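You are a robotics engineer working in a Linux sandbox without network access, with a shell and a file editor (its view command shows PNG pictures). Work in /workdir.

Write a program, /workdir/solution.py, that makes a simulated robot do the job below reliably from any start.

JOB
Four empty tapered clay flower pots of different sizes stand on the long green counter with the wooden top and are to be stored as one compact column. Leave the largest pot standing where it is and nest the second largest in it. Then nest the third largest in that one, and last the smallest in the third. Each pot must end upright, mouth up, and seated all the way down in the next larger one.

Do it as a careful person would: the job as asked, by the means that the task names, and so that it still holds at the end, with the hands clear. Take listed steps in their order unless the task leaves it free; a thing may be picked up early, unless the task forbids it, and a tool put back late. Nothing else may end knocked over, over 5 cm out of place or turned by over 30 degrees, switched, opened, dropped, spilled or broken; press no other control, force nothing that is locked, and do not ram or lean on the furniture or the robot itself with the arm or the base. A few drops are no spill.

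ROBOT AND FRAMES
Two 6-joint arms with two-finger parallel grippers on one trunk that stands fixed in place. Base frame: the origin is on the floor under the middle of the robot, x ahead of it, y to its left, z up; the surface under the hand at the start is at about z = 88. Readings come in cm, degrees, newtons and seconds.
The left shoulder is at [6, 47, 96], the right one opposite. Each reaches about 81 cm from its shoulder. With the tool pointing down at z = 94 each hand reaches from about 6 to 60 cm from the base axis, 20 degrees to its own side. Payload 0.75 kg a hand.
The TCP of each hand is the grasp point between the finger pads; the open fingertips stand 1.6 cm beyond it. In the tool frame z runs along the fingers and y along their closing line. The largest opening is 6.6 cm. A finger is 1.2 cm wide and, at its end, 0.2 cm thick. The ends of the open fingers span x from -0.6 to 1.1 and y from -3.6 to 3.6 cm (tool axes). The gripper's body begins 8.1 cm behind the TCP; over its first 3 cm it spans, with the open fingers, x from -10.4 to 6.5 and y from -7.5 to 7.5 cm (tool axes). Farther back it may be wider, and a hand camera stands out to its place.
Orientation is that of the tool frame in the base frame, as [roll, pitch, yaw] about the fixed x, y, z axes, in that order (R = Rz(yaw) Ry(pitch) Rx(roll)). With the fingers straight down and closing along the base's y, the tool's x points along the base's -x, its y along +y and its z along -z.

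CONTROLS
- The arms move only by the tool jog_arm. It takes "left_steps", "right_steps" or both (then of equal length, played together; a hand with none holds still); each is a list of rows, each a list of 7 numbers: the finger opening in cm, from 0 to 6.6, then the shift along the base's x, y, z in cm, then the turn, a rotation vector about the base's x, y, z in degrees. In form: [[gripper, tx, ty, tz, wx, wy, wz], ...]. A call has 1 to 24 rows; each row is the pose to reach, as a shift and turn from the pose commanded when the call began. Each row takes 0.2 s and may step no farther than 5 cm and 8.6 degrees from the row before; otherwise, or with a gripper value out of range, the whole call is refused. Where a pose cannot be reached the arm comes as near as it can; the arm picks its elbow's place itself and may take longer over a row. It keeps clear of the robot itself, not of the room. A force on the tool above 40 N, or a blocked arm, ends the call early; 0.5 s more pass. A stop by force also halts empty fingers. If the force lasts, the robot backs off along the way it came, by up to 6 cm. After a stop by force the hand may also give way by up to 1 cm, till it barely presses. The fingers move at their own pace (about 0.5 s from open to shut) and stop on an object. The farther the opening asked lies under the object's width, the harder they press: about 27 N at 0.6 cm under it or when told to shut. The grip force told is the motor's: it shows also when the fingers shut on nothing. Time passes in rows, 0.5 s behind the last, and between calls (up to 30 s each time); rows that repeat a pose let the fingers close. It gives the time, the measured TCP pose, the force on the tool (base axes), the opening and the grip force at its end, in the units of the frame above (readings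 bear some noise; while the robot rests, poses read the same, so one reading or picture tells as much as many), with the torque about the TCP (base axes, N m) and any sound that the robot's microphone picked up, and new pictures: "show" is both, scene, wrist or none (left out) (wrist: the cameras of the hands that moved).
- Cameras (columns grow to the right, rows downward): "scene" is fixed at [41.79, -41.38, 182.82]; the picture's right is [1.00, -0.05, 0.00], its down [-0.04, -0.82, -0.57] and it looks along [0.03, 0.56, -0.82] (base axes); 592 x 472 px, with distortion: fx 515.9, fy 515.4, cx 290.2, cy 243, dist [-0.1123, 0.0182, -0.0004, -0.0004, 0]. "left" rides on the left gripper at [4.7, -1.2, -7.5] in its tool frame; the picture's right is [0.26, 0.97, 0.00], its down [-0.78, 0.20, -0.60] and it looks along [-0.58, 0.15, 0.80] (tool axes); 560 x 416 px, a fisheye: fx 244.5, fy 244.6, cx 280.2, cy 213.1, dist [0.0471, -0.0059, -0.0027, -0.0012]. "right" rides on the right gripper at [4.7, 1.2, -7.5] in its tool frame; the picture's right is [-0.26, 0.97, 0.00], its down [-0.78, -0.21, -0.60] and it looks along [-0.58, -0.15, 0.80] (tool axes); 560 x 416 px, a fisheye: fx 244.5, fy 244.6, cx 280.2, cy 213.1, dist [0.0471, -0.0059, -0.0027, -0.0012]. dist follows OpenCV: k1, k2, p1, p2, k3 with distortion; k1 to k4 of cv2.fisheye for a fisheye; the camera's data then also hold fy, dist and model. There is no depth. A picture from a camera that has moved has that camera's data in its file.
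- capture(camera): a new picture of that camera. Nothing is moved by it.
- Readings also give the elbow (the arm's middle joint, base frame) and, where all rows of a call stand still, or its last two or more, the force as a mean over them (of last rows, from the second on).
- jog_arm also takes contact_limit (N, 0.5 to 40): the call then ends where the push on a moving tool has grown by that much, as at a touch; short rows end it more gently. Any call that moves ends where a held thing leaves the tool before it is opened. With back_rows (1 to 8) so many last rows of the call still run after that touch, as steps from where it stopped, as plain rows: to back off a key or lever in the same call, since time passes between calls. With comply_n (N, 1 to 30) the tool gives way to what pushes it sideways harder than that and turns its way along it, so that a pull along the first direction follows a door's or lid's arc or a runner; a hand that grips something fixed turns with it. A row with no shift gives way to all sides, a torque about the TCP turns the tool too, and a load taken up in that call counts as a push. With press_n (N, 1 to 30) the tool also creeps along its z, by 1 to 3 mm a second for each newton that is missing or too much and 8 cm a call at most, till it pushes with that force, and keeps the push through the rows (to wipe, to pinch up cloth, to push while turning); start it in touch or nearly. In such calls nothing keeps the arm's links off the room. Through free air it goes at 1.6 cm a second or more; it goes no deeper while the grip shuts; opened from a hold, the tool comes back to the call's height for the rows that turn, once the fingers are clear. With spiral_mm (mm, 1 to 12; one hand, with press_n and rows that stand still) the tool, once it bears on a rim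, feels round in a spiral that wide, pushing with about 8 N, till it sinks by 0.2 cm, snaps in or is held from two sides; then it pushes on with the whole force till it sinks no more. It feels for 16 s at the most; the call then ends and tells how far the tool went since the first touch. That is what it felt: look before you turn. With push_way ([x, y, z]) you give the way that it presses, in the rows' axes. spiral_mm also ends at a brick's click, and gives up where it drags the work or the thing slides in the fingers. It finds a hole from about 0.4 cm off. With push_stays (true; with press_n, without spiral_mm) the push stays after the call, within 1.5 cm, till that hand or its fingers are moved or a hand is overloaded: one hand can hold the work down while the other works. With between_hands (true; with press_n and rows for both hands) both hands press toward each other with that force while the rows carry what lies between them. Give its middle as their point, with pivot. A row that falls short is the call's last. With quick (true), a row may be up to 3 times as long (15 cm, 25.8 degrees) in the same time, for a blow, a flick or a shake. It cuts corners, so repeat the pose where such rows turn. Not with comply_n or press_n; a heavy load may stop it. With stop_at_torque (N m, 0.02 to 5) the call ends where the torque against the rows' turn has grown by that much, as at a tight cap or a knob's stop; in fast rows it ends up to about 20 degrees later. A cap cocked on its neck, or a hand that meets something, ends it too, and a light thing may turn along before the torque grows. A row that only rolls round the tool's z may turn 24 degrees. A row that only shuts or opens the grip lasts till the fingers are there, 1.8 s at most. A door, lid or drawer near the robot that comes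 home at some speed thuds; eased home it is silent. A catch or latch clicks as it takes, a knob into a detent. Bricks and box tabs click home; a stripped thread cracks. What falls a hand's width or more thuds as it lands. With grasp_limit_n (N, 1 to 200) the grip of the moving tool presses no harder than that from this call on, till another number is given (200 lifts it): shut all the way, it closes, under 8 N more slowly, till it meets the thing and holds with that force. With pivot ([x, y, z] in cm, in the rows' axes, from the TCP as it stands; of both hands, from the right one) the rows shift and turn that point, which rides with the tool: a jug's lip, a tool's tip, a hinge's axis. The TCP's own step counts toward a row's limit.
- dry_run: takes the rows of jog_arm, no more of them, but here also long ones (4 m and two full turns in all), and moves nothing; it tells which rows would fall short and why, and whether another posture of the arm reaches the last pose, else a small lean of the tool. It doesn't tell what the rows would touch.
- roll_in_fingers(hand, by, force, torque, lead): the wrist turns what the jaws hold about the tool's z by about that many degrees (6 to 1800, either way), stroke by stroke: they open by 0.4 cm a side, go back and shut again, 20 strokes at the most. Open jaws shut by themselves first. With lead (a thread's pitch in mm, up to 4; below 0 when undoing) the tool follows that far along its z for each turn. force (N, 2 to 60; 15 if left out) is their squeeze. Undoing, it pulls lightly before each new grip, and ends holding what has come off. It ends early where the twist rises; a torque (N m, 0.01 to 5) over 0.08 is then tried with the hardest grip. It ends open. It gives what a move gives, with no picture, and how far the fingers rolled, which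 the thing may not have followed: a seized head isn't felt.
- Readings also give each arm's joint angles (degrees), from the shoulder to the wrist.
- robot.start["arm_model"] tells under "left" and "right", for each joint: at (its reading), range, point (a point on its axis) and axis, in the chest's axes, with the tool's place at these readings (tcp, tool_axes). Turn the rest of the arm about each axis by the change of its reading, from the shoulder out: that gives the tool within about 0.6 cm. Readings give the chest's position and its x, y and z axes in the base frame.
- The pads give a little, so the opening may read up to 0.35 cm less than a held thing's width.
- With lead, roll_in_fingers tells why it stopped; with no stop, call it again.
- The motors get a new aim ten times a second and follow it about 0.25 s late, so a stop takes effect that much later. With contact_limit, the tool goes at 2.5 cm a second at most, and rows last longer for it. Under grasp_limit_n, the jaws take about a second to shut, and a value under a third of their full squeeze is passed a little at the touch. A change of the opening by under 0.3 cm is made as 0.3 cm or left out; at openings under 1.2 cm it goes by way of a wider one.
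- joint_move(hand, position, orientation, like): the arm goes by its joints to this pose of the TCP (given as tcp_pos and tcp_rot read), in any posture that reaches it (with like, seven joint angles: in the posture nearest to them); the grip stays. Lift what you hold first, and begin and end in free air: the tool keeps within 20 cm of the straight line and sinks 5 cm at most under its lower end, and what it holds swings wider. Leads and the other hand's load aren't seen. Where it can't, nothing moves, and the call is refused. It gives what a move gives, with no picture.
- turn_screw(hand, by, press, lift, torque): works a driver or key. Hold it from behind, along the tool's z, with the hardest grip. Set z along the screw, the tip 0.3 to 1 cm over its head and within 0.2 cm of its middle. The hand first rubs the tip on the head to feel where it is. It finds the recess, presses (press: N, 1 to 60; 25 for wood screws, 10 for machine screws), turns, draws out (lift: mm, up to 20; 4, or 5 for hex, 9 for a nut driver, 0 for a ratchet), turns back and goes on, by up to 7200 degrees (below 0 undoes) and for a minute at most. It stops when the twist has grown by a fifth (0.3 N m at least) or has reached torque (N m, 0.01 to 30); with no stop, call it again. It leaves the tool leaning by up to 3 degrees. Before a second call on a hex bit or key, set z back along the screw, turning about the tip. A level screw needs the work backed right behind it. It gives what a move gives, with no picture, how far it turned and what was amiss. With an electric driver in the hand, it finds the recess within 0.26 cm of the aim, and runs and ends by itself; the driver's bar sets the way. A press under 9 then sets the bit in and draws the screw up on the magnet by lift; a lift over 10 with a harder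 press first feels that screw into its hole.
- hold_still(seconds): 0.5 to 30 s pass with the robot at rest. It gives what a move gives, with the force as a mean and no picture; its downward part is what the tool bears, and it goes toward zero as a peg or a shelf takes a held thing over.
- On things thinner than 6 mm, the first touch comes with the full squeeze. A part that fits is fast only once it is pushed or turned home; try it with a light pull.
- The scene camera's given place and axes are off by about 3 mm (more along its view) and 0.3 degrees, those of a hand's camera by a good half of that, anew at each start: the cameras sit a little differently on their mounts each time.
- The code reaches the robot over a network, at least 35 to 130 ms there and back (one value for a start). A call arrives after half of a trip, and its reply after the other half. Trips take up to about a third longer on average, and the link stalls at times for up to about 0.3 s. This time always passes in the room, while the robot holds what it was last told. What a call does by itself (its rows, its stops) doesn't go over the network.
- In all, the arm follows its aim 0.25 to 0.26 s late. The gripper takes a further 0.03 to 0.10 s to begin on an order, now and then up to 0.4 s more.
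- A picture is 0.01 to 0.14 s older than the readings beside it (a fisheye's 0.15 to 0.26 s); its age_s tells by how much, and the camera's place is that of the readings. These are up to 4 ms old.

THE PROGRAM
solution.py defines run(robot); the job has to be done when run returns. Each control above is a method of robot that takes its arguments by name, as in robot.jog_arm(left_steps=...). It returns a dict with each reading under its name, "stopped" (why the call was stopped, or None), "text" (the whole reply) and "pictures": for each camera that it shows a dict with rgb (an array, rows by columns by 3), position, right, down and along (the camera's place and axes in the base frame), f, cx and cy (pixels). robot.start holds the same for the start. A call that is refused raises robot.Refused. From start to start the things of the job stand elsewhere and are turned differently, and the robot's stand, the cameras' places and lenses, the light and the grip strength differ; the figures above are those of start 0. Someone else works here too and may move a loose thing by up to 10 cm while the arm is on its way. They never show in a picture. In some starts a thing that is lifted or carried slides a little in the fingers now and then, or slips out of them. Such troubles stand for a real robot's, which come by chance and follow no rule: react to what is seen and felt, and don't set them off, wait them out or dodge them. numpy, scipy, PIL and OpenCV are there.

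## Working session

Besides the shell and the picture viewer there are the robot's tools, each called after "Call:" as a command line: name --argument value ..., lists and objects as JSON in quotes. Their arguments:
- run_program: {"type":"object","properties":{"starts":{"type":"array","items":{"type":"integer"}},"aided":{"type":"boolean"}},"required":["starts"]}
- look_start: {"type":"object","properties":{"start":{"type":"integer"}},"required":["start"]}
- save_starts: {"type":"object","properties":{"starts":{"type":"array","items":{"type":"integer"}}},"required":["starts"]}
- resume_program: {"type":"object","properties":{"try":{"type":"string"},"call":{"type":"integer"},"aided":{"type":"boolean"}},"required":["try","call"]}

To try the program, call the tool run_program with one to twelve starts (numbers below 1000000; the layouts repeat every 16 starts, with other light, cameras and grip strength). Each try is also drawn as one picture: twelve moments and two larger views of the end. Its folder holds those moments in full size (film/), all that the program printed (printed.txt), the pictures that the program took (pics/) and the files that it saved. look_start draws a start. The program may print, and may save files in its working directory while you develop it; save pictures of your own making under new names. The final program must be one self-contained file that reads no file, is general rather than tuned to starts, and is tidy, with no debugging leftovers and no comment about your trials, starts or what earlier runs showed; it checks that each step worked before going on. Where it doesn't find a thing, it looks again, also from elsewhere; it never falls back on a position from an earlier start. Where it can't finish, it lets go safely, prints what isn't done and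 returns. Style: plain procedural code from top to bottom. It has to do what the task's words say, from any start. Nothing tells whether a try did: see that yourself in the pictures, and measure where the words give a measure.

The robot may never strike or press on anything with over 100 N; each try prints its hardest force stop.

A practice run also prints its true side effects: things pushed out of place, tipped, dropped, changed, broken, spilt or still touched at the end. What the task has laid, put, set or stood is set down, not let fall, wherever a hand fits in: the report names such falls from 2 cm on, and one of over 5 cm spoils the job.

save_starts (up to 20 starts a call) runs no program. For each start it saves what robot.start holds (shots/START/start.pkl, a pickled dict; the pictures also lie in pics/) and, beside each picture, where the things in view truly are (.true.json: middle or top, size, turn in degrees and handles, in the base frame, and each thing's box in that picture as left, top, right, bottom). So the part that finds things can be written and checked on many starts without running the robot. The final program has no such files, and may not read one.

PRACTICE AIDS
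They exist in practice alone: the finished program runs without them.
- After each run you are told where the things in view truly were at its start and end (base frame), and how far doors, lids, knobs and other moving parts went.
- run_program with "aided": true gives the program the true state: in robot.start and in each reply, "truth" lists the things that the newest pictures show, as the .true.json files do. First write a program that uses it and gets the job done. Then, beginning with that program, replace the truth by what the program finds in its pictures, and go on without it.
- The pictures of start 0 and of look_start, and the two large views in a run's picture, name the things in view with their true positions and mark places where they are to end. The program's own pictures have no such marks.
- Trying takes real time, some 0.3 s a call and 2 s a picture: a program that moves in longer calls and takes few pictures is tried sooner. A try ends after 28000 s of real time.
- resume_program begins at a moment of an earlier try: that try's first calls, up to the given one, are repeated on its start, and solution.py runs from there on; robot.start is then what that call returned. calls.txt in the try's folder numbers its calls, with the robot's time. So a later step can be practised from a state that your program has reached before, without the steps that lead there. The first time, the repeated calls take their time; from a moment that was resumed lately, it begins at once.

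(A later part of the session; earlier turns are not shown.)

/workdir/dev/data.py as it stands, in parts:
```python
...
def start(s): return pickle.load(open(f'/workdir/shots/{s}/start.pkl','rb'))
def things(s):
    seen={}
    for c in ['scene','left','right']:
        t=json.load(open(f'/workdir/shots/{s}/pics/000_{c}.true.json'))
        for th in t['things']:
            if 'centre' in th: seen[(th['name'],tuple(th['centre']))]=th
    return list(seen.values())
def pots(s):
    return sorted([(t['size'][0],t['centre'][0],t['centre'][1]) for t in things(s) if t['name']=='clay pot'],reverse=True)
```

View /workdir/tmp/a.png

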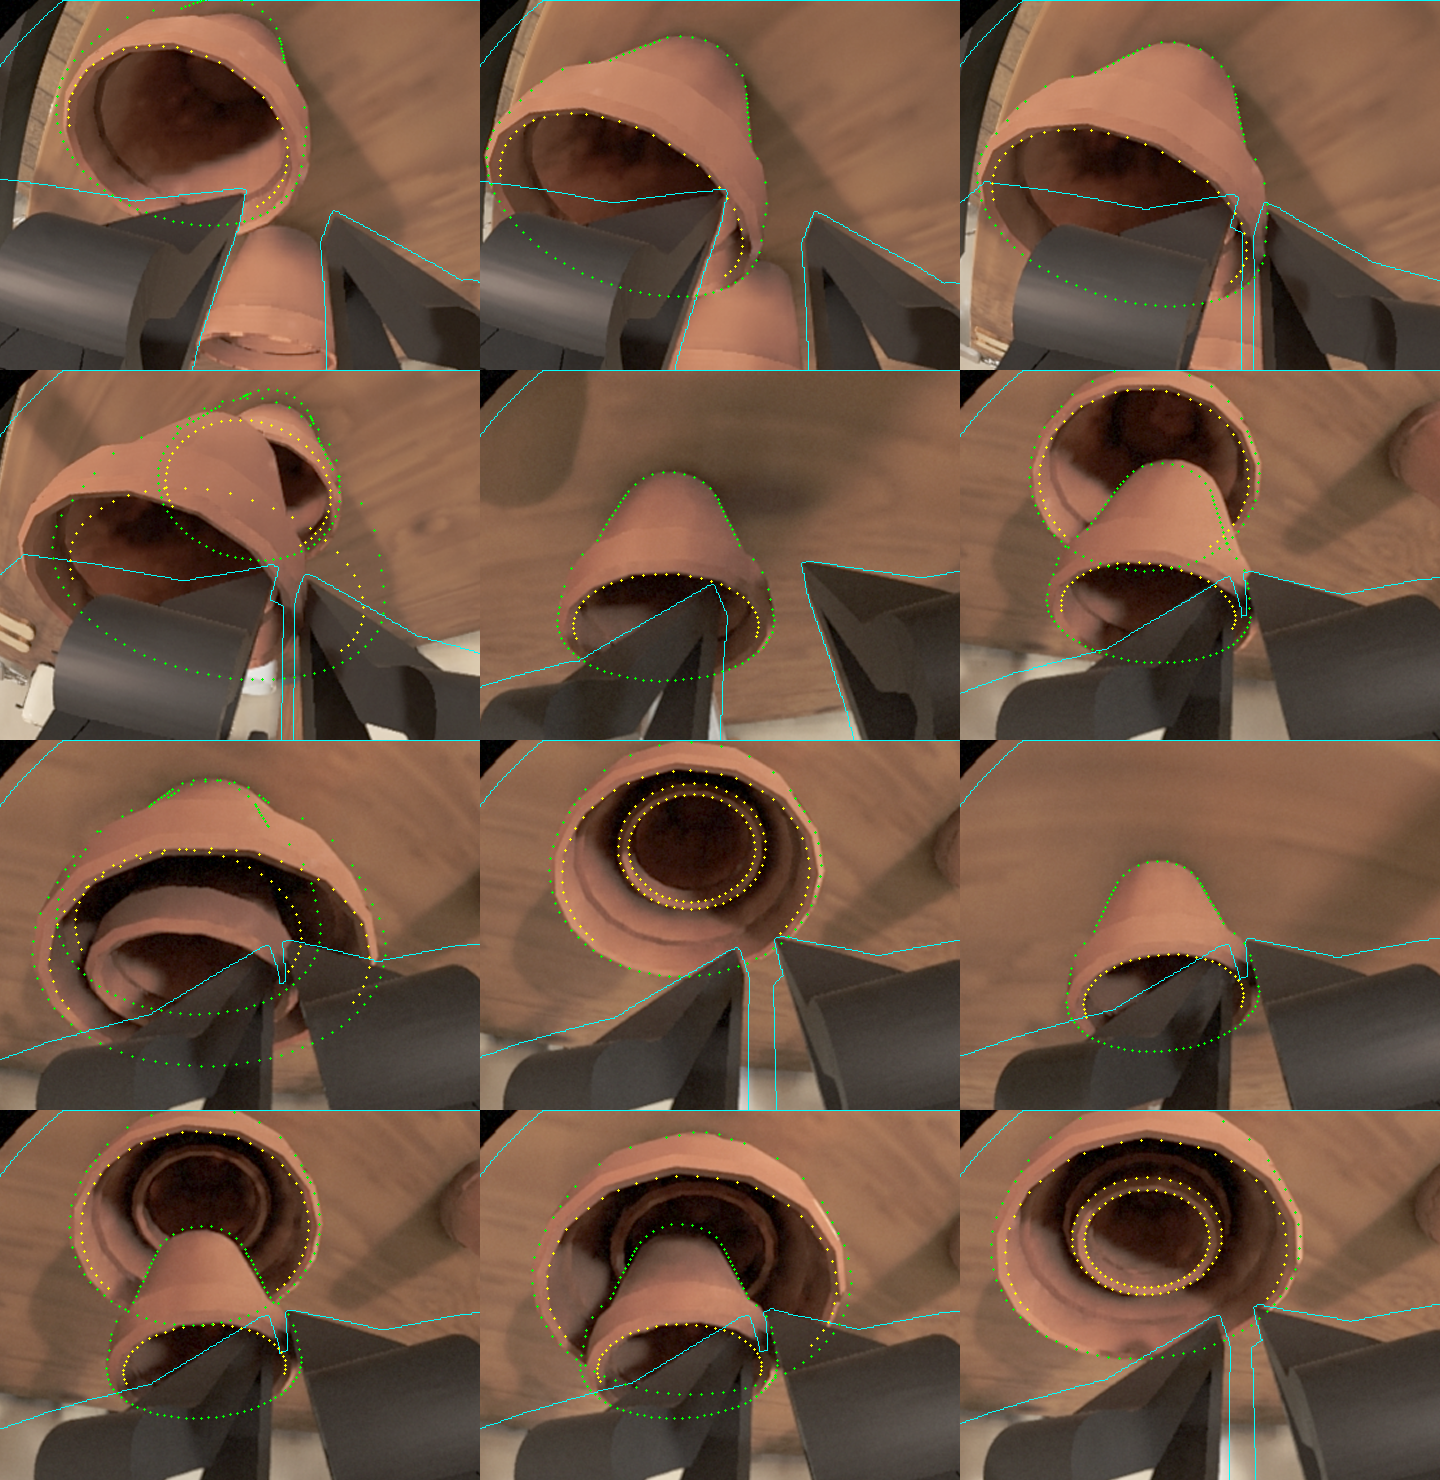

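```bash
cd /workdir; ls -la . src dev; cat src/a_head.py; cat src/b_vision.py
```

```text
.:
total 40
drwxr-xr-x  9 agent agent 4096 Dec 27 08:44 .
drwxr-xr-x 22 root  root  4096 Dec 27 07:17 ..
drwxr-xr-x  2 agent agent 4096 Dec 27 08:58 dev
drwxr-xr-x  2 agent agent 4096 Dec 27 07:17 pics
drwxr-xr-x  8 agent agent 4096 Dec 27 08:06 runs
drwxr-xr-x 38 agent agent 4096 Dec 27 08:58 shots
-rw-r--r--  1 agent agent 2361 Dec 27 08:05 solution.py
drwxr-xr-x  2 agent agent 4096 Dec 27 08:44 src
drwxr-xr-x  3 agent agent 4096 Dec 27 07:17 start0
drwxr-xr-x  2 agent agent 4096 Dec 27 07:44 tmp

dev:
total 60
drwxr-xr-x 2 agent agent 4096 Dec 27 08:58 .
drwxr-xr-x 9 agent agent 4096 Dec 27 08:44 ..
-rw-r--r-- 1 agent agent 1503 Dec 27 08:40 col.py
-rw-r--r-- 1 agent agent  519 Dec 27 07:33 data.py
-rw-r--r-- 1 agent agent  787 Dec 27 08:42 depth.py
-rw-r--r-- 1 agent agent  879 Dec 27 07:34 explore_lib.py
-rw-r--r-- 1 agent agent 1132 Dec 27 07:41 geo.py
-rw-r--r-- 1 agent agent  531 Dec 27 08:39 kin.py
-rw-r--r-- 1 agent agent  732 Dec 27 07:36 mont.py
-rw-r--r-- 1 agent agent 3534 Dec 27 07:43 prof.py
-rw-r--r-- 1 agent agent  587 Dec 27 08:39 rect.py
-rw-r--r-- 1 agent agent  444 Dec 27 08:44 t_scene.py
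-rw-r--r-- 1 agent agent 1681 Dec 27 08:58 t_w.py
-rw-r--r-- 1 agent agent  611 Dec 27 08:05 track.py
-rw-r--r-- 1 agent agent  932 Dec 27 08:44 vis.py

src:
total 28
drwxr-xr-x 2 agent agent  4096 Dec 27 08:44 .
drwxr-xr-x 9 agent agent  4096 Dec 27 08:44 ..
-rw-r--r-- 1 agent agent  2917 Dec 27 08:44 a_head.py
-rw-r--r-- 1 agent agent 12861 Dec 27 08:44 b_vision.py
"""Nest four clay flower pots into one column, largest first.

Each pot is pinched by its collar, with the hand tilted as far as the arm's reach asks for, and is
guided into the largest pot by the hand's own camera. Lengths are in cm and angles in degrees.
A pot is a dict of its diameter ("size"), the middle of its mouth ("mouth") and its "axis".
A pose is a pair of the TCP's position and the tool's rotation matrix.
"""
import cv2
import numpy as np
from scipy.ndimage import map_coordinates
from scipy.spatial.transform import Rotation

UP = np.array([0.0, 0.0, 1.0])
COUNTER = 88.0
HANDS = ("left", "right")

# The pots: diameters, and the other measures as shares of the diameter.
SIZES = (11.0, 9.0, 7.0, 6.0)
HEIGHT, COLLAR, SHOULDER_WIDTH, FOOT_WIDTH = 0.9, 0.172, 0.915, 0.63
WALL = 0.5

# A finger, slice by slice along the tool's z: z, x from and to, y from and to beyond half the opening.
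FINGER = np.array([[1.7, -0.2, 1.0, -0.05, 0.15], [0.0, -0.8, 1.4, 0.1, 0.85], [-2.0, -1.6, 1.9, 0.25, 1.65],
                   [-3.6, -2.2, 2.3, 0.35, 2.3], [-4.5, -2.6, 3.1, 0.4, 2.5], [-5.5, -3.0, 3.6, 0.4, 2.6],
                   [-7.0, -3.0, 3.6, 0.4, 2.6]])


# ---------------------------------------------------------------- geometry

def unit(v):
    return v / (np.linalg.norm(v, axis=-1, keepdims=True) + 1e-12)


def level(v):
    return v * [1.0, 1.0, 0.0]


def gap(a, b):
    """Horizontal distance."""
    return float(np.linalg.norm(level(a - b)))


def turn(vector):
    return Rotation.from_rotvec(vector, degrees=True).as_matrix()


def turn_between(start, end):
    return Rotation.from_matrix(end @ start.T).as_rotvec(degrees=True)


def angle(a, b):
    return float(np.degrees(np.arctan2(np.linalg.norm(np.cross(a, b)), a @ b)))


def align(a, b):
    """The smallest rotation that takes direction a to direction b."""
    return turn(unit(np.cross(a, b)) * angle(a, b))


def across(axis):
    """Two directions at right angles to the axis and to each other."""
    first = unit(np.cross(axis, np.eye(3)[np.argmin(np.abs(axis))]))
    return first, np.cross(axis, first)


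def grid(*ranges):
    return np.stack(np.meshgrid(*ranges, indexing="ij"), -1).reshape(-1, len(ranges))


def span(reach, step):
    count = int(round(reach / step))
    return np.arange(-count, count + 1) * step


def make_pot(size, mouth, axis=UP):
    return {"size": size, "mouth": np.array(mouth, float), "axis": np.array(axis, float)}


def standing(size, place):
    return make_pot(size, [place[0], place[1], COUNTER + HEIGHT * size])


def ring(pot, width, depth, count=24):
    """Points round a pot; width and depth are shares of its diameter."""
    first, second = across(pot["axis"])
    phase = np.linspace(0, 2 * np.pi, count, endpoint=False)[:, None]
    spokes = np.cos(phase) * first + np.sin(phase) * second
    return pot["mouth"] + pot["size"] * (width / 2 * spokes - depth * pot["axis"])


# ---------------------------------------------------------------- pictures

def project(view, points):
    x, y, z = np.moveaxis((points - view["eye"]) @ view["axes"].T, -1, 0)
    k = view["dist"]
    radius = np.hypot(x, y) + 1e-9
    off_axis = np.arctan2(radius, z)
    if view["model"] == "fisheye":
        t = np.minimum(off_axis, 1.6)
        scale = t * (1 + k[0] * t ** 2 + k[1] * t ** 4 + k[2] * t ** 6 + k[3] * t ** 8) / radius
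    else:
        t = np.tan(np.minimum(off_axis, 0.85))
        scale = t * (1 + k[0] * t ** 2 + k[1] * t ** 4 + k[4] * t ** 6) / radius
    return np.stack([view["f"] * scale * x + view["cx"], view["fy"] * scale * y + view["cy"]], -1)


def sample(image, pixels, order=1):
    return map_coordinates(image, [pixels[..., 1], pixels[..., 0]], order=order, cval=0.0)


def paint(mask, view, points, value=0):
    hull = cv2.convexHull(np.round(project(view, points)).astype(np.int32))
    cv2.fillConvexPoly(mask, hull, value)


def paint_pot(mask, view, pot, value=0):
    paint(mask, view, np.vstack([ring(pot, 1, 0), ring(pot, 1, COLLAR)]), value)
    paint(mask, view, np.vstack([ring(pot, SHOULDER_WIDTH, COLLAR), ring(pot, FOOT_WIDTH, HEIGHT)]), value)


def open_to(view, in_front=()):
    """The part of a picture that neither the fingers nor the given pots cover."""
    mask = view["open"].copy()
    for pot in in_front:
        paint_pot(mask, view, pot)
    return cv2.erode(mask, np.ones((5, 5), np.uint8), borderValue=0).astype(np.float32)


def make_view(shot, pose=None, read_pose=None, opening=None):
    """Colour maps and camera of a picture. A hand's camera is carried from the read pose to the given one."""
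    view = {key: shot[key] for key in ("f", "fy", "cx", "cy", "dist", "model")}
    left, _, right = np.linalg.svd(np.array([shot["right"], shot["down"], shot["along"]], float))
    view["axes"], view["eye"] = left @ right, np.array(shot["position"], float)
    rgb = cv2.GaussianBlur(shot["rgb"].astype(np.float32), (0, 0), 0.8)
    view["open"] = np.ones(rgb.shape[:2], np.uint8)
    if pose is not None:
        correction = pose[1] @ read_pose[1].T
        view["eye"] = pose[0] + correction @ (view["eye"] - read_pose[0])
        view["axes"] = view["axes"] @ correction.T
        rows, columns = np.indices(rgb.shape[:2])
        view["open"][np.hypot(columns - view["cx"], rows - view["cy"]) > 1.12 * view["f"]] = 0
        for side in (-1, 1):
            slices = [np.array([[x, side * (opening / 2 + y), s[0]] for x in np.linspace(s[1], s[2], 7)
                                for y in np.linspace(s[3], s[4], 4)]) for s in FINGER]
            for near, far in zip(slices, slices[1:]):
                paint(view["open"], view, pose[0] + np.vstack([near, far]) @ pose[1].T)
    logs = np.log(rgb + 3)
    view["light"] = logs.mean(2)
    view["red"] = logs @ np.float32([1.0, -1.64, 0.6])
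    view["warm"] = np.clip((logs[..., 0] - logs[..., 2] - 0.35) / 0.2, 0, 1)
    top = project(view, grid(np.arange(28, 80, 1.5), np.arange(-50, 40, 1.5), [COUNTER]))
    top = top[sample(view["warm"] * view["open"], top, 0) > 0.9]
    wood = np.percentile(sample(view["red"], top, 0), 45) if len(top) > 30 else np.median(view["red"])
    view["clay"] = np.clip((view["red"] - wood - 0.03) / 0.11, 0, 1) * view["warm"]
    return view


# ---------------------------------------------------------------- pots in pictures

def cone_outline(eye, mouths, axes, top, bottom, count):
    """Outline of cone sections seen from the eye; top and bottom are (radius, depth below the mouth).

    Gives points, a step along the outline at each, and which of them belong to the outline.
    """
    to_eye = eye - mouths
    rise = np.sum(to_eye * axes, -1, keepdims=True)
    aside = to_eye - rise * axes
    toward, sideways = unit(aside)[:, None], np.cross(axes, unit(aside))[:, None]
    slope = (top[0] - bottom[0]) / (bottom[1] - top[1])
    edge = np.arccos(np.clip((top[0] + slope * (rise + top[1])) / (np.linalg.norm(aside, axis=-1, keepdims=True) + 1e-9), -1, 1))
    round_about = np.linspace(-np.pi, np.pi, count, endpoint=False) + 0 * edge
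    down = (np.arange(max(2, int(count * (bottom[1] - top[1]) / (2 * np.pi * top[0])))) + 0.5)
    down = down / len(down) + 0 * edge
    phase = np.hstack([round_about, round_about[:, ::2], edge + 0 * down, -edge + 0 * down])
    share = np.hstack([0 * round_about, 0 * round_about[:, ::2] + 1, down, down])
    facing = np.abs(phase) < edge
    on_top, on_bottom = share == 0, share == 1
    seen = np.where(on_top, facing != (rise > -top[1]),
                    np.where(on_bottom, facing != (rise < -bottom[1]), (edge > 0.25) & (edge < 2.9)))
    spokes = np.cos(phase)[..., None] * toward + np.sin(phase)[..., None] * sideways
    radius, depth = (top[i] + share * (bottom[i] - top[i]) for i in (0, 1))
    points = mouths[:, None] + radius[..., None] * spokes - depth[..., None] * axes[:, None]
    along = np.where((on_top | on_bottom)[..., None], np.cross(axes[:, None], spokes), axes[:, None] + slope * spokes)
    return points, along, seen


def score_poses(view, size, mouths, axes, slack, mask):
    """How well the clay colour ends at the outline of a pot at each of many poses: at best 1."""
    axes = np.broadcast_to(axes, mouths.shape)
    points, along, seen = cone_outline(view["eye"], mouths, axes, (0.505 * size, 0.03 * size),
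                                       (FOOT_WIDTH / 2 * size, HEIGHT * size), 20)
    outward = unit(np.cross(along, points - view["eye"]))
    outward *= np.sign(np.sum(outward * (points - (mouths - 0.4 * size * axes)[:, None]), -1, keepdims=True))
    inner, outer = project(view, points - slack * outward), project(view, points + slack * outward)
    usable = seen * sample(mask, inner, 0) * sample(mask, outer, 0)
    inside = sample(view["clay"], inner)
    fit = inside - sample(view["clay"], outer) - 0.3 * (1 - inside)
    return (fit * usable).sum(1) / (0.65 * usable.sum(1) + 0.35 * seen.sum(1))


def pot_edges(view, pot, rim_only):
    """Points on a pot's visible edges, their outward normals in the picture, and which lie on the rim's top."""
    size, mouth, axis = pot["size"], pot["mouth"], pot["axis"]
    to_eye = view["eye"] - mouth
    rise = to_eye @ axis
    count = int(np.clip(0.45 * view["f"] * size / np.linalg.norm(to_eye), 28, 64))
    points, along, rim_top = [], [], []
    if not rim_only:
        collar = (size / 2, 0.0), (size / 2, COLLAR * size)
        body = (SHOULDER_WIDTH / 2 * size, COLLAR * size), (FOOT_WIDTH / 2 * size, HEIGHT * size)
        for part, other in ((collar, body), (body, collar)):
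            spots, steps, seen = (a[0] for a in cone_outline(view["eye"], mouth[None], axis[None], *part, count))
            rays = spots - view["eye"]
            for share in np.linspace(0, 1, 5):
                radius, depth = (other[0][i] + share * (other[1][i] - other[0][i]) for i in (0, 1))
                crossing = rays * ((-depth - rise) / (rays @ axis + 1e-9))[:, None] + to_eye + depth * axis
                seen = seen & (np.linalg.norm(crossing, axis=1) > radius)
            points.append(spots[seen])
            along.append(steps[seen])
            rim_top.append(np.zeros(seen.sum()))
    if rise > 0.15 * size:
        for width, side in ((1 - 2 * WALL / size, -1), (1, 1))[:1 + rim_only]:
            spots = ring(pot, width, 0, count)
            spokes = unit(spots - mouth)
            seen = rim_only | (spokes @ unit(to_eye) > -0.5 * unit(to_eye) @ axis + 0.45 * (1 - unit(to_eye) @ axis))
            points.append(spots[seen])
            along.append(np.cross(axis, spokes[seen]))
            rim_top.append(np.full(seen.sum(), side))
    if not points:
        return np.zeros((0, 3)), np.zeros((0, 2)), np.zeros(0)
    points, along, rim_top = np.vstack(points), np.vstack(along), np.hstack(rim_top)
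    pixels = project(view, points)
    normals = unit(project(view, points + 0.01 * along) - pixels)[:, ::-1] * [1, -1]
    inward = np.where(rim_top[:, None] == 0, mouth - 0.3 * size * axis, mouth) - points
    normals *= -np.sign(np.sum(normals * (project(view, points + 0.01 * inward) - pixels), 1, keepdims=True))
    return points, normals, rim_top


def find_edges(view, mask, pixels, normals, rim_top, reach):
    """For each outline point the offset of the best edge along its normal, and that edge's strength."""
    offsets = np.arange(-reach - 1.5, reach + 1.6, 0.5)
    lines = pixels[:, None] + offsets[:, None] * normals[:, None]
    red, light, clay = (sample(view[name], lines) for name in ("red", "light", "clay"))
    red, light = red[:, :-6] - red[:, 6:], light[:, 1:-5] - light[:, 5:-1]
    outline = (0.7 * np.tanh(red / 0.14) + 0.55 * np.tanh(np.abs(light) / 0.25)) * (0.4 + 0.6 * clay[:, :-6])
    strength = np.where(rim_top[:, None] == 0, outline, np.tanh(rim_top[:, None] * light / 0.4))
    visible = sample(mask, lines, 0)
    visible = visible[:, :-6] * visible[:, 6:]
    offsets = offsets[3:-3]
    best = np.argmax(strength * visible * (1 - 0.35 * (offsets / reach) ** 2), 1)
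    usable = visible[:, len(offsets) // 2] > 0
    return offsets[best], np.clip(strength[np.arange(len(best)), best], 0, 1) * usable, usable


def fit_pot(view, start, prior, spread, mask, reaches=(8, 6, 4, 3, 2), rim_only=False):
    """Fit a pot's edges to a picture, held to the prior by spread (cm across, cm up, degrees of lean).

    The result also tells the share of its visible edges that were found ("match") and their number ("support").
    """
    pot = make_pot(start["size"], start["mouth"], start["axis"])
    stiffness = 1 / np.array([spread[0], spread[0], spread[1], spread[2], spread[2]])
    for reach in reaches + (2,):
        points, normals, rim_top = pot_edges(view, pot, rim_only)
        if len(points) < 8:
            return dict(pot, match=0.0, support=0.0)
        pixels = project(view, points)
        offsets, strength, usable = find_edges(view, mask, pixels, normals, rim_top, reach)
        pivots = np.array(across(pot["axis"]))
        motions = [np.broadcast_to(e, points.shape) for e in np.eye(3)]
        motions += [np.radians(np.cross(pivot, points - pot["mouth"])) for pivot in pivots]
        slopes = np.stack([np.sum((project(view, points + 0.01 * m) - pixels) * normals, 1) / 0.01 for m in motions], 1)
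        pull = np.r_[prior["mouth"] - pot["mouth"], pivots @ np.degrees(np.cross(pot["axis"], prior["axis"]))]
        step = np.zeros(5)
        for width in (reach, reach / 2, max(reach / 4, 1.0), max(reach / 4, 1.0)):
            weights = 0.5 * strength / (1 + ((offsets - slopes @ step) / width) ** 2) ** 2
            step = np.linalg.solve((slopes.T * weights) @ slopes + np.diag(stiffness ** 2),
                                   (slopes.T * weights) @ offsets + stiffness ** 2 * pull)
        pot["mouth"], pot["axis"] = pot["mouth"] + step[:3], turn(step[3:] @ pivots) @ pot["axis"]
    found = np.minimum(strength / 0.45, 1) * (np.abs(offsets - slopes @ step) < 1.3)
    return dict(pot, match=float(found.sum() / max(usable.sum(), 1)), support=float(found.sum()))


def peaks(scores, places, apart, count):
    """Indices of the best scores whose places lie apart."""
    scores, chosen = scores.copy(), []
    for _ in range(count):
        chosen.append(int(np.argmax(scores)))
        scores[np.linalg.norm(places - places[chosen[-1]], axis=1) < apart] = -9
    return chosen


def standing_pots(view, sizes, in_front=()):
    """Search the whole counter for standing pots; gives those that are found, by size."""
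    places = grid(np.arange(22, 86, 0.8), np.arange(-54, 40, 0.8))
    mask = open_to(view, in_front)
    fits = []
    for size in SIZES:
        mouths = np.c_[places, np.full(len(places), COUNTER + HEIGHT * size)]
        core = project(view, mouths - 0.3 * size * UP)
        mouths = mouths[sample(cv2.blur(view["clay"] * mask, (9, 9)), core, 0) > 0.15]
        if len(mouths):
            scores = score_poses(view, size, mouths, UP, 0.55, mask)
            for index in peaks(scores, mouths, 3.0, 5):
                if scores[index] > 0.2:
                    guess = make_pot(size, mouths[index])
                    loose = (2.0, 0.3, 1.0) if view["model"] != "fisheye" else (3.0, 1.2, 3.0)
                    pot = fit_pot(view, guess, guess, loose, mask, (3, 2, 2))
                    colour = score_poses(view, size, pot["mouth"][None], pot["axis"], 0.35, mask)[0]
                    fits.append(dict(pot, score=colour + 0.5 * pot["match"]))
    found = {}
    for pot in sorted(fits, key=lambda p: -p["score"]):
        apart = all(gap(pot["mouth"], other["mouth"]) > 0.45 * (pot["size"] + other["size"]) for other in found.values())
        if pot["score"] > 0.75 and apart and pot["size"] not in found:
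            found[pot["size"]] = pot
    return {size: pot for size, pot in found.items() if size in sizes}
```

```bash
cd /workdir; cat dev/kin.py dev/data.py dev/geo.py dev/mont.py dev/vis.py dev/t_scene.py dev/t_w.py dev/explore_lib.py
```

```text
import numpy as np
from scipy.spatial.transform import Rotation as Rot
SH={'left':np.array([6,47,96.]),'right':np.array([6,-47,96.])}
L1,L2,L3=30.58,30.0,19.97
def ik(h,p,R):
    w=p-L3*R[:,2]-SH[h]; d=np.linalg.norm(w)
    bend=np.arccos(np.clip((d*d-L1*L1-L2*L2)/(2*L1*L2),-1,1))
    az=np.arctan2(w[1],w[0]); sh=np.arctan2(np.hypot(w[0],w[1]),w[2])-np.arctan2(L2*np.sin(bend),L1+L2*np.cos(bend))
    F=Rot.from_euler('ZY',[az,sh+bend]).as_matrix()
    return np.degrees(np.r_[az,sh,bend,Rot.from_matrix(F.T@R).as_euler('ZYZ')])
import json, pickle, numpy as np
def start(s): return pickle.load(open(f'/workdir/shots/{s}/start.pkl','rb'))
def things(s):
    seen={}
    for c in ['scene','left','right']:
        t=json.load(open(f'/workdir/shots/{s}/pics/000_{c}.true.json'))
        for th in t['things']:
            if 'centre' in th: seen[(th['name'],tuple(th['centre']))]=th
    return list(seen.values())
def pots(s):
    return sorted([(t['size'][0],t['centre'][0],t['centre'][1]) for t in things(s) if t['name']=='clay pot'],reverse=True)
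import numpy as np, cv2
from scipy.spatial.transform import Rotation as Rot
def cam_R(p): 
    M=np.array([p['right'],p['down'],p['along']],float)
    u,_,vt=np.linalg.svd(M); return u@vt
def proj_cam(p,X):
    x,y,z=X[...,0],X[...,1],X[...,2]; k=p['dist']
    if p['model']=='fisheye':
        r=np.hypot(x,y)+1e-12; t=np.arctan2(r,z); t2=t*t
        s=t*(1+t2*(k[0]+t2*(k[1]+t2*(k[2]+t2*k[3]))))/r
        a,b=x*s,y*s
    else:
        x=x/z;y=y/z;r2=x*x+y*y; s=1+r2*(k[0]+r2*(k[1]+r2*k[4]))
        a=x*s+2*k[2]*x*y+k[3]*(r2+2*x*x); b=y*s+k[2]*(r2+2*y*y)+2*k[3]*x*y
    return np.stack([p['f']*a+p['cx'],p['fy']*b+p['cy']],-1)
def proj(p,X): return proj_cam(p,(np.asarray(X,float)-p['position'])@cam_R(p).T)
def ray_cam(p,uv):
    uv=np.asarray(uv,float); a=(uv[...,0]-p['cx'])/p['f']; b=(uv[...,1]-p['cy'])/p['fy']; k=p['dist']
    d=np.hypot(a,b)+1e-12; t=d.copy()
    for _ in range(20):
        t2=t*t; t=d/(1+t2*(k[0]+t2*(k[1]+t2*(k[2]+t2*k[3]))))
    return np.stack([np.sin(t)*a/d,np.sin(t)*b/d,np.cos(t)],-1)
def pose(r,h): return np.array(r[h+'_tcp_pos']), Rot.from_euler('xyz',r[h+'_tcp_rot'],degrees=True).as_matrix()
import sys, cv2, numpy as np
def mont(ims,out,cols=2,scale=1.0,gamma=1.0):
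    ims=[cv2.imread(i) if isinstance(i,str) else i for i in ims]
    H=max(i.shape[0] for i in ims); W=max(i.shape[1] for i in ims)
    ims=[cv2.copyMakeBorder(i,0,H-i.shape[0],0,W-i.shape[1],0) for i in ims]
    while len(ims)%cols: ims.append(np.zeros_like(ims[0]))
    m=np.vstack([np.hstack(ims[i:i+cols]) for i in range(0,len(ims),cols)])
    if gamma!=1: m=(255*(m/255.)**gamma).astype(np.uint8)
    if scale!=1: m=cv2.resize(m,None,fx=scale,fy=scale,interpolation=cv2.INTER_CUBIC if scale>1 else cv2.INTER_AREA)
    cv2.imwrite(out,m)
if __name__=='__main__':
    mont(sys.argv[5:],sys.argv[1],int(sys.argv[2]),float(sys.argv[3]),float(sys.argv[4]))
import cv2, numpy as np
def load():
    import glob, types
    S=types.ModuleType('S'); exec(compile(''.join(open(f).read() for f in sorted(glob.glob('/workdir/src/[a-y]_*.py'))),'main','exec'),S.__dict__); return S
S=load()
def draw(rgb,view,pots,scale=2,gamma=.65,mask=None,rim=()):
    im=(255*(rgb[:,:,::-1]/255.)**gamma).astype(np.uint8)
    im=cv2.resize(im,None,fx=scale,fy=scale,interpolation=cv2.INTER_CUBIC)
    if mask is not None:
        cs,_=cv2.findContours(cv2.resize((mask>0).astype(np.uint8),None,fx=scale,fy=scale,interpolation=cv2.INTER_NEAREST),cv2.RETR_LIST,cv2.CHAIN_APPROX_NONE); cv2.drawContours(im,cs,-1,(255,255,0),1)
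    for k,p in enumerate(list(pots)+list(rim)):
        if p is None: continue
        X,n,rt=S.pot_edges(view,p,k>=len(pots))
        for q,t in zip((S.project(view,X)+.5)*scale-.5,rt): cv2.circle(im,tuple(np.round(q).astype(int)),1,(0,255,0) if t==0 else (0,255,255),-1)
    return im
from vis import *; from data import *; import time,sys
for s in map(int,sys.argv[1:]):
    d=start(s); t=time.time(); v=S.make_view(d['pictures']['scene']); F=S.standing_pots(v,S.SIZES)
    o=''
    for D,x,y in pots(s):
        p=F.get(D)
        o+=f' | {D:.0f}: '+(f"{p['mouth'][0]-x:5.1f} {p['mouth'][1]-y:5.1f} sc {p['score']:.2f} m {p['match']:.2f}" if p else '  --- missing ---          ')
    print(f'{s:3d}',o,f'{time.time()-t:.1f}s')
from vis import *; from geo import pose; import pickle, time
from mont import mont
L=pickle.load(open('../runs/004_start8/log.pkl','rb'))
W=[x for x in L if x[1]!='scene']
o=[]
for i,D,rim in ((0,9,0),(1,9,0),(3,9,0),(4,9,0),(13,7,0),(16,7,0),(19,7,0),(21,11,7),(25,6,0),(27,6,0),(28,6,0),(33,11,6)):
    tag,h,p,r,T=W[i]; P=pose(r,h); t0=time.time()
    v=S.make_view(p,P,P,r[h+'_opening'])
    def tp(D):
        t=[t for t in T if t['name']=='clay pot' and 'centre' in t and abs(t['size'][0]-D)<.3][0]
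        return S.make_pot(D,np.array(t['centre'])+[0,0,.45*D]),t['tilt']
    g,tilt=tp(D); m=S.open_to(v)
    c=g['mouth']+S.grid(S.span(1.5,.3),S.span(1.5,.3),S.span(1.2,.4)); sc=S.score_poses(v,D,c,S.UP,.3,m)
    st=S.make_pot(D,c[np.argmax(sc)])
    f=S.fit_pot(v,st,g,(2,1.5,5),m); pots=[f]; rims=[]
    print(i,tag,D,'coarse',(st['mouth']-g['mouth']).round(1),round(sc.max(),2),'fit',(f['mouth']-g['mouth']).round(2),np.degrees(f['axis'][:2]).round(1),'true tilt',tilt,round(f['match'],2),round(f['support']),f'{time.time()-t0:.2f}s')
    if tag in('over','low'):
        g,_=tp(11); m=S.open_to(v,[f]); b=S.fit_pot(v,g,g,(1.5,.7,2),m,(14,10,6,4,3,2)); pots.append(b)
        print('      big',(b['mouth']-g['mouth']).round(2),np.degrees(b['axis'][:2]).round(1),round(b['match'],2),round(b['support']))
    if rim:
        g2,_=tp(rim); g2['mouth']+=f['mouth']-g['mouth']; b=S.fit_pot(v,g2,g2,(1,1,2),m,(4,3,2),True); rims.append(b)
        print('      rim',(b['mouth']-g2['mouth']).round(2),np.degrees(b['axis'][:2]).round(1),round(b['match'],2),round(b['support']))
    o.append(draw(p['rgb'],v,pots,1.3,mask=v['open'],rim=rims)[:370,80:560])
mont(o,'../tmp/a.png',3)
import numpy as np, pickle, time
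from scipy.spatial.transform import Rotation as Rot
def pose(r,h): return np.array(r[h+'_tcp_pos']), Rot.from_euler('xyz',r[h+'_tcp_rot'],degrees=True).as_matrix()
def frame(z,y):
    z=np.array(z,float); z/=np.linalg.norm(z); y=np.array(y,float); y-=z*(y@z); y/=np.linalg.norm(y)
    return np.column_stack([np.cross(y,z),y,z])
def go(robot,r,h,p,R,grip,step=4.0,turn=7.0,**kw):
    p0,R0=pose(r,h); d=np.array(p)-p0; w=Rot.from_matrix(R@R0.T).as_rotvec(degrees=True)
    n=int(max(1,np.ceil(np.linalg.norm(d)/step),np.ceil(np.linalg.norm(w)/turn)))
    while n>0:
        k=min(n,24)
        rows=[[grip,*(d*(i+1)/n),*(w*(i+1)/n)] for i in range(k)]
        r=robot.jog_arm(**{h+'_steps':[[float(v) for v in x] for x in rows]},**kw)
        d=d*(1-k/n); w=w*(1-k/n); n-=k
        if r['stopped']: print('STOP',r['stopped']); break
    return r
```

View /workdir/start0/pics/000_scene.png

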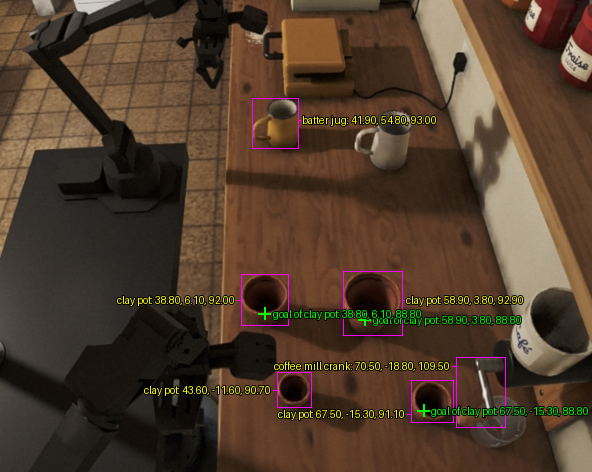

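```bash
cd /workdir; cat solution.py; ls runs runs/*; cat dev/depth.py; cat dev/track.py; python -c "
import sys; sys.path.insert(0,'dev')
from data import *
for s in range(16):
    d=start(s)
    print(s,[(D,round(x),round(y)) for D,x,y in pots(s)], 'L',np.round(d['left_tcp_pos']),'R',np.round(d['right_tcp_pos']), [ (t['name'],np.round(t['centre']).tolist()) for t in things(s) if 'glass' in t['name'] or 'cup' in t['name']])
"
```

```text
import numpy as np, pickle, time
from scipy.spatial.transform import Rotation as Rot
def pose(r,h): return np.array(r[h+'_tcp_pos']), Rot.from_euler('xyz',r[h+'_tcp_rot'],degrees=True).as_matrix()
def frame(z,y):
    z=np.array(z,float); z/=np.linalg.norm(z); y=np.array(y,float); y-=z*(y@z); y/=np.linalg.norm(y)
    return np.column_stack([np.cross(y,z),y,z])
def go(robot,r,h,p,R,grip,step=4.0,turn=7.0,**kw):
    p0,R0=pose(r,h); d=np.array(p)-p0; w=Rot.from_matrix(R@R0.T).as_rotvec(degrees=True)
    n=int(max(1,np.ceil(np.linalg.norm(d)/step),np.ceil(np.linalg.norm(w)/turn)))
    while n>0:
        k=min(n,24)
        rows=[[grip,*(d*(i+1)/n),*(w*(i+1)/n)] for i in range(k)]
        r=robot.jog_arm(**{h+'_steps':[[float(v) for v in x] for x in rows]},**kw)
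        d=d*(1-k/n); w=w*(1-k/n); n-=k
        if r['stopped']: print('STOP',r['stopped']); break
    return r
SH={'left':np.array([6,47,96.]),'right':np.array([6,-47,96.])}
UP=np.array([0,0,1.])
def run(robot):
    r=robot.start
    log=[]
    h='right'
    cp,cR=pose(r,h)
    def cmd(p,R,tag,step=3,hold=0):
        nonlocal r,cp,cR
        d=p-cp; w=Rot.from_matrix(R@cR.T).as_rotvec(degrees=True)
        n=int(max(1,np.ceil(np.linalg.norm(d)/step),np.ceil(np.linalg.norm(w)/7)))
        rows=[[3.0,*map(float,d*(i+1)/n),*map(float,w*(i+1)/n)] for i in range(n)]
        rows+=[rows[-1]]*hold
        r=robot.jog_arm(right_steps=rows)
        cp,cR=p,R
        mp,mR=pose(r,h)
        log.append((tag,p,R,{k:v for k,v in r.items() if k not in('pictures',)}))
        if r['stopped']: cp,cR=mp,mR
    az=np.radians(55); u=np.array([np.cos(az),np.sin(az),0]); v=np.cross(UP,u)
    for wd,th in ((50,30),(55,35),(57,40),(58.5,40),(59.5,40)):
        t=np.radians(th); R=frame(u*np.sin(t)-UP*np.cos(t),v)
        hz=8+20*np.cos(t); d=np.sqrt(wd**2-hz**2)+20*np.sin(t)
        p=SH[h]+u*d+UP*8
        cmd(p-u*5,R,f'{wd} back')
        cmd(p,R,f'{wd} out')
        cmd(p,R,f'{wd} stay')
        cmd(p,R,f'{wd} stay2s',hold=8)
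        cmd(p-UP*1,R,f'{wd} down1',1)
        cmd(p-UP*2,R,f'{wd} down2',1)
        cmd(p-UP*4,R,f'{wd} down4',1)
        cmd(p,R,f'{wd} up',1)
        cmd(p+v*.5,R,f'{wd} left.5',1)
        cmd(p+v*2,R,f'{wd} left2',1)
        cmd(p,R,f'{wd} right',1)
        cmd(p-u*.5,R,f'{wd} in.5',1)
        cmd(p-u*2,R,f'{wd} in2',1)
    pickle.dump(log,open('log.pkl','wb'))
runs:
002_start0
003_start0
004_start8
005_start1
005_start23
005_start8

runs/002_start0:
calls.txt
film
film.png
log.pkl
pics
printed.txt
solution.py

runs/003_start0:
calls.txt
film
film.png
log.pkl
pics
printed.txt
solution.py

runs/004_start8:
calls.txt
film
film.png
log.pkl
pics
printed.txt
solution.py

runs/005_start1:
calls.txt
film
film.png
log.pkl
pics
printed.txt
solution.py

runs/005_start23:
calls.txt
film
film.png
log.pkl
pics
printed.txt
solution.py

runs/005_start8:
calls.txt
film
film.png
log.pkl
pics
printed.txt
solution.py
import numpy as np
s=np.linspace(0,5.5,56)[:,None]; w=np.linspace(0,1,9)[None]
x=(-.1-.38*s)*(1-w)+(.9+.26*s)*w-.4; y=.3+.12+.40*s+0*w; s=s+0*w
seat={9:96.6,7:95.3,6:96.3}; outer={9:[(11,97.9)],7:[(11,97.9),(9,96.6)],6:[(11,97.9),(9,96.6),(7,95.3)]}
for D in (9,7,6):
  for dep in (1.0,1.3):
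    for e in (0,.3):
        out=[]
        for th in (0,15,25,35,45,55,65):
            t=np.radians(th)
            f=-s*np.sin(t)-x*np.cos(t)+dep*.5*np.tan(t); z=s*np.cos(t)-x*np.sin(t)-dep
            r=np.hypot(f,y+D/2-.25-e*(D!=6))
            for fall in np.arange(0,5,.05):
                Z=z+seat[D]+fall
                if not any(((r>Do/2-.5)&(r<Do/2)&(Z<top)).any() for Do,top in outer[D]): break
            out.append(f'{th}:{fall:.1f}')
        print(D,'depth',dep,'off',e,*out)
import pickle,sys,numpy as np
from geo import *
az=np.radians(55); u=np.array([np.cos(az),np.sin(az),0]); v=np.cross([0,0,1],u); B=np.array([u,v,[0,0,1]])
np.set_printoptions(suppress=True,precision=2,linewidth=200,floatmode='fixed',sign=' ')
Ls=[pickle.load(open(f+'/log.pkl','rb')) for f in sys.argv[1:]]
for rows in zip(*Ls):
    s=f'{rows[0][0]:12s}'
    for tag,p,R,r in rows:
        mp,mR=pose(r,'right')
        s+=f" e{B@(mp-p)} w{np.round(B@Rot.from_matrix(mR@R.T).as_rotvec(degrees=True),1)[1]:5.1f} F{np.round(B@r['right_contact_force']).astype(int)}{'STOP' if r['stopped'] else ''} |"
    print(s)
0 [(11.0, 59, 4), (9.0, 39, 6), (7.0, 68, -15), (6.0, 44, -12)] L [ 30.  47. 116.] R [ 30. -19. 117.] []
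1 [(11.0, 50, -6), (9.0, 29, 0), (7.0, 56, -27), (6.0, 37, -27)] L [ 30.  47. 116.] R [ 30. -30. 117.] []
2 [(11.0, 54, -8), (9.0, 34, 9), (7.0, 66, -35), (6.0, 48, -32)] L [ 30.  47. 116.] R [ 27. -23. 117.] []
3 [(11.0, 48, -2), (9.0, 33, 22), (7.0, 59, -26), (6.0, 33, -6)] L [ 27.  11. 117.] R [ 27. -12. 117.] []
4 [(11.0, 52, 0), (9.0, 34, 2), (7.0, 66, -17), (6.0, 40, -11)] L [ 30.  47. 116.] R [ 25. -14. 117.] []
5 [(11.0, 55, 0), (9.0, 37, 15), (7.0, 57, -12), (6.0, 39, -6)] L [ 27.  10. 116.] R [ 26. -13. 117.] []
6 [(11.0, 59, -5), (9.0, 34, 1), (7.0, 64, -35), (6.0, 49, -20)] L [ 30.  47. 116.] R [ 30. -29. 117.] []
7 [(11.0, 51, -10), (9.0, 38, -4), (7.0, 64, -34), (6.0, 36, -21)] L [ 30.  47. 116.] R [ 28. -22. 117.] []
8 [(11.0, 47, -5), (9.0, 33, 5), (7.0, 50, -29), (6.0, 36, -31)] L [ 30.  47. 116.] R [ 29. -30. 117.] []
9 [(11.0, 54, 6), (9.0, 28, 23), (7.0, 60, -18), (6.0, 36, -2)] L [ 30.  18. 117.] R [ 28.  -9. 117.] []
10 [(11.0, 60, 6), (9.0, 42, 9), (7.0, 73, -15), (6.0, 56, -16)] L [ 27.  12. 117.] R [ 31. -18. 117.] []
11 [(11.0, 53, 3), (9.0, 34, 9), (7.0, 56, -20), (6.0, 36, -8)] L [ 30.  47. 116.] R [ 30. -18. 117.] []
12 [(11.0, 45, 6), (9.0, 30, 20), (7.0, 50, -17), (6.0, 29, -6)] L [ 27.  11. 117.] R [ 30. -47. 116.] []
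13 [(11.0, 48, -14), (9.0, 29, 5), (7.0, 56, -30), (6.0, 40, -38)] L [ 30.  47. 116.] R [ 27. -22. 117.] []
14 [(11.0, 48, -5), (9.0, 44, 9), (7.0, 54, -22), (6.0, 30, -22)] L [ 30.  47. 116.] R [ 26. -14. 117.] []
15 [(11.0, 46, -12), (9.0, 32, 7), (7.0, 68, -18), (6.0, 33, -18)] L [ 30.  47. 116.] R [ 25. -14. 117.] []
```

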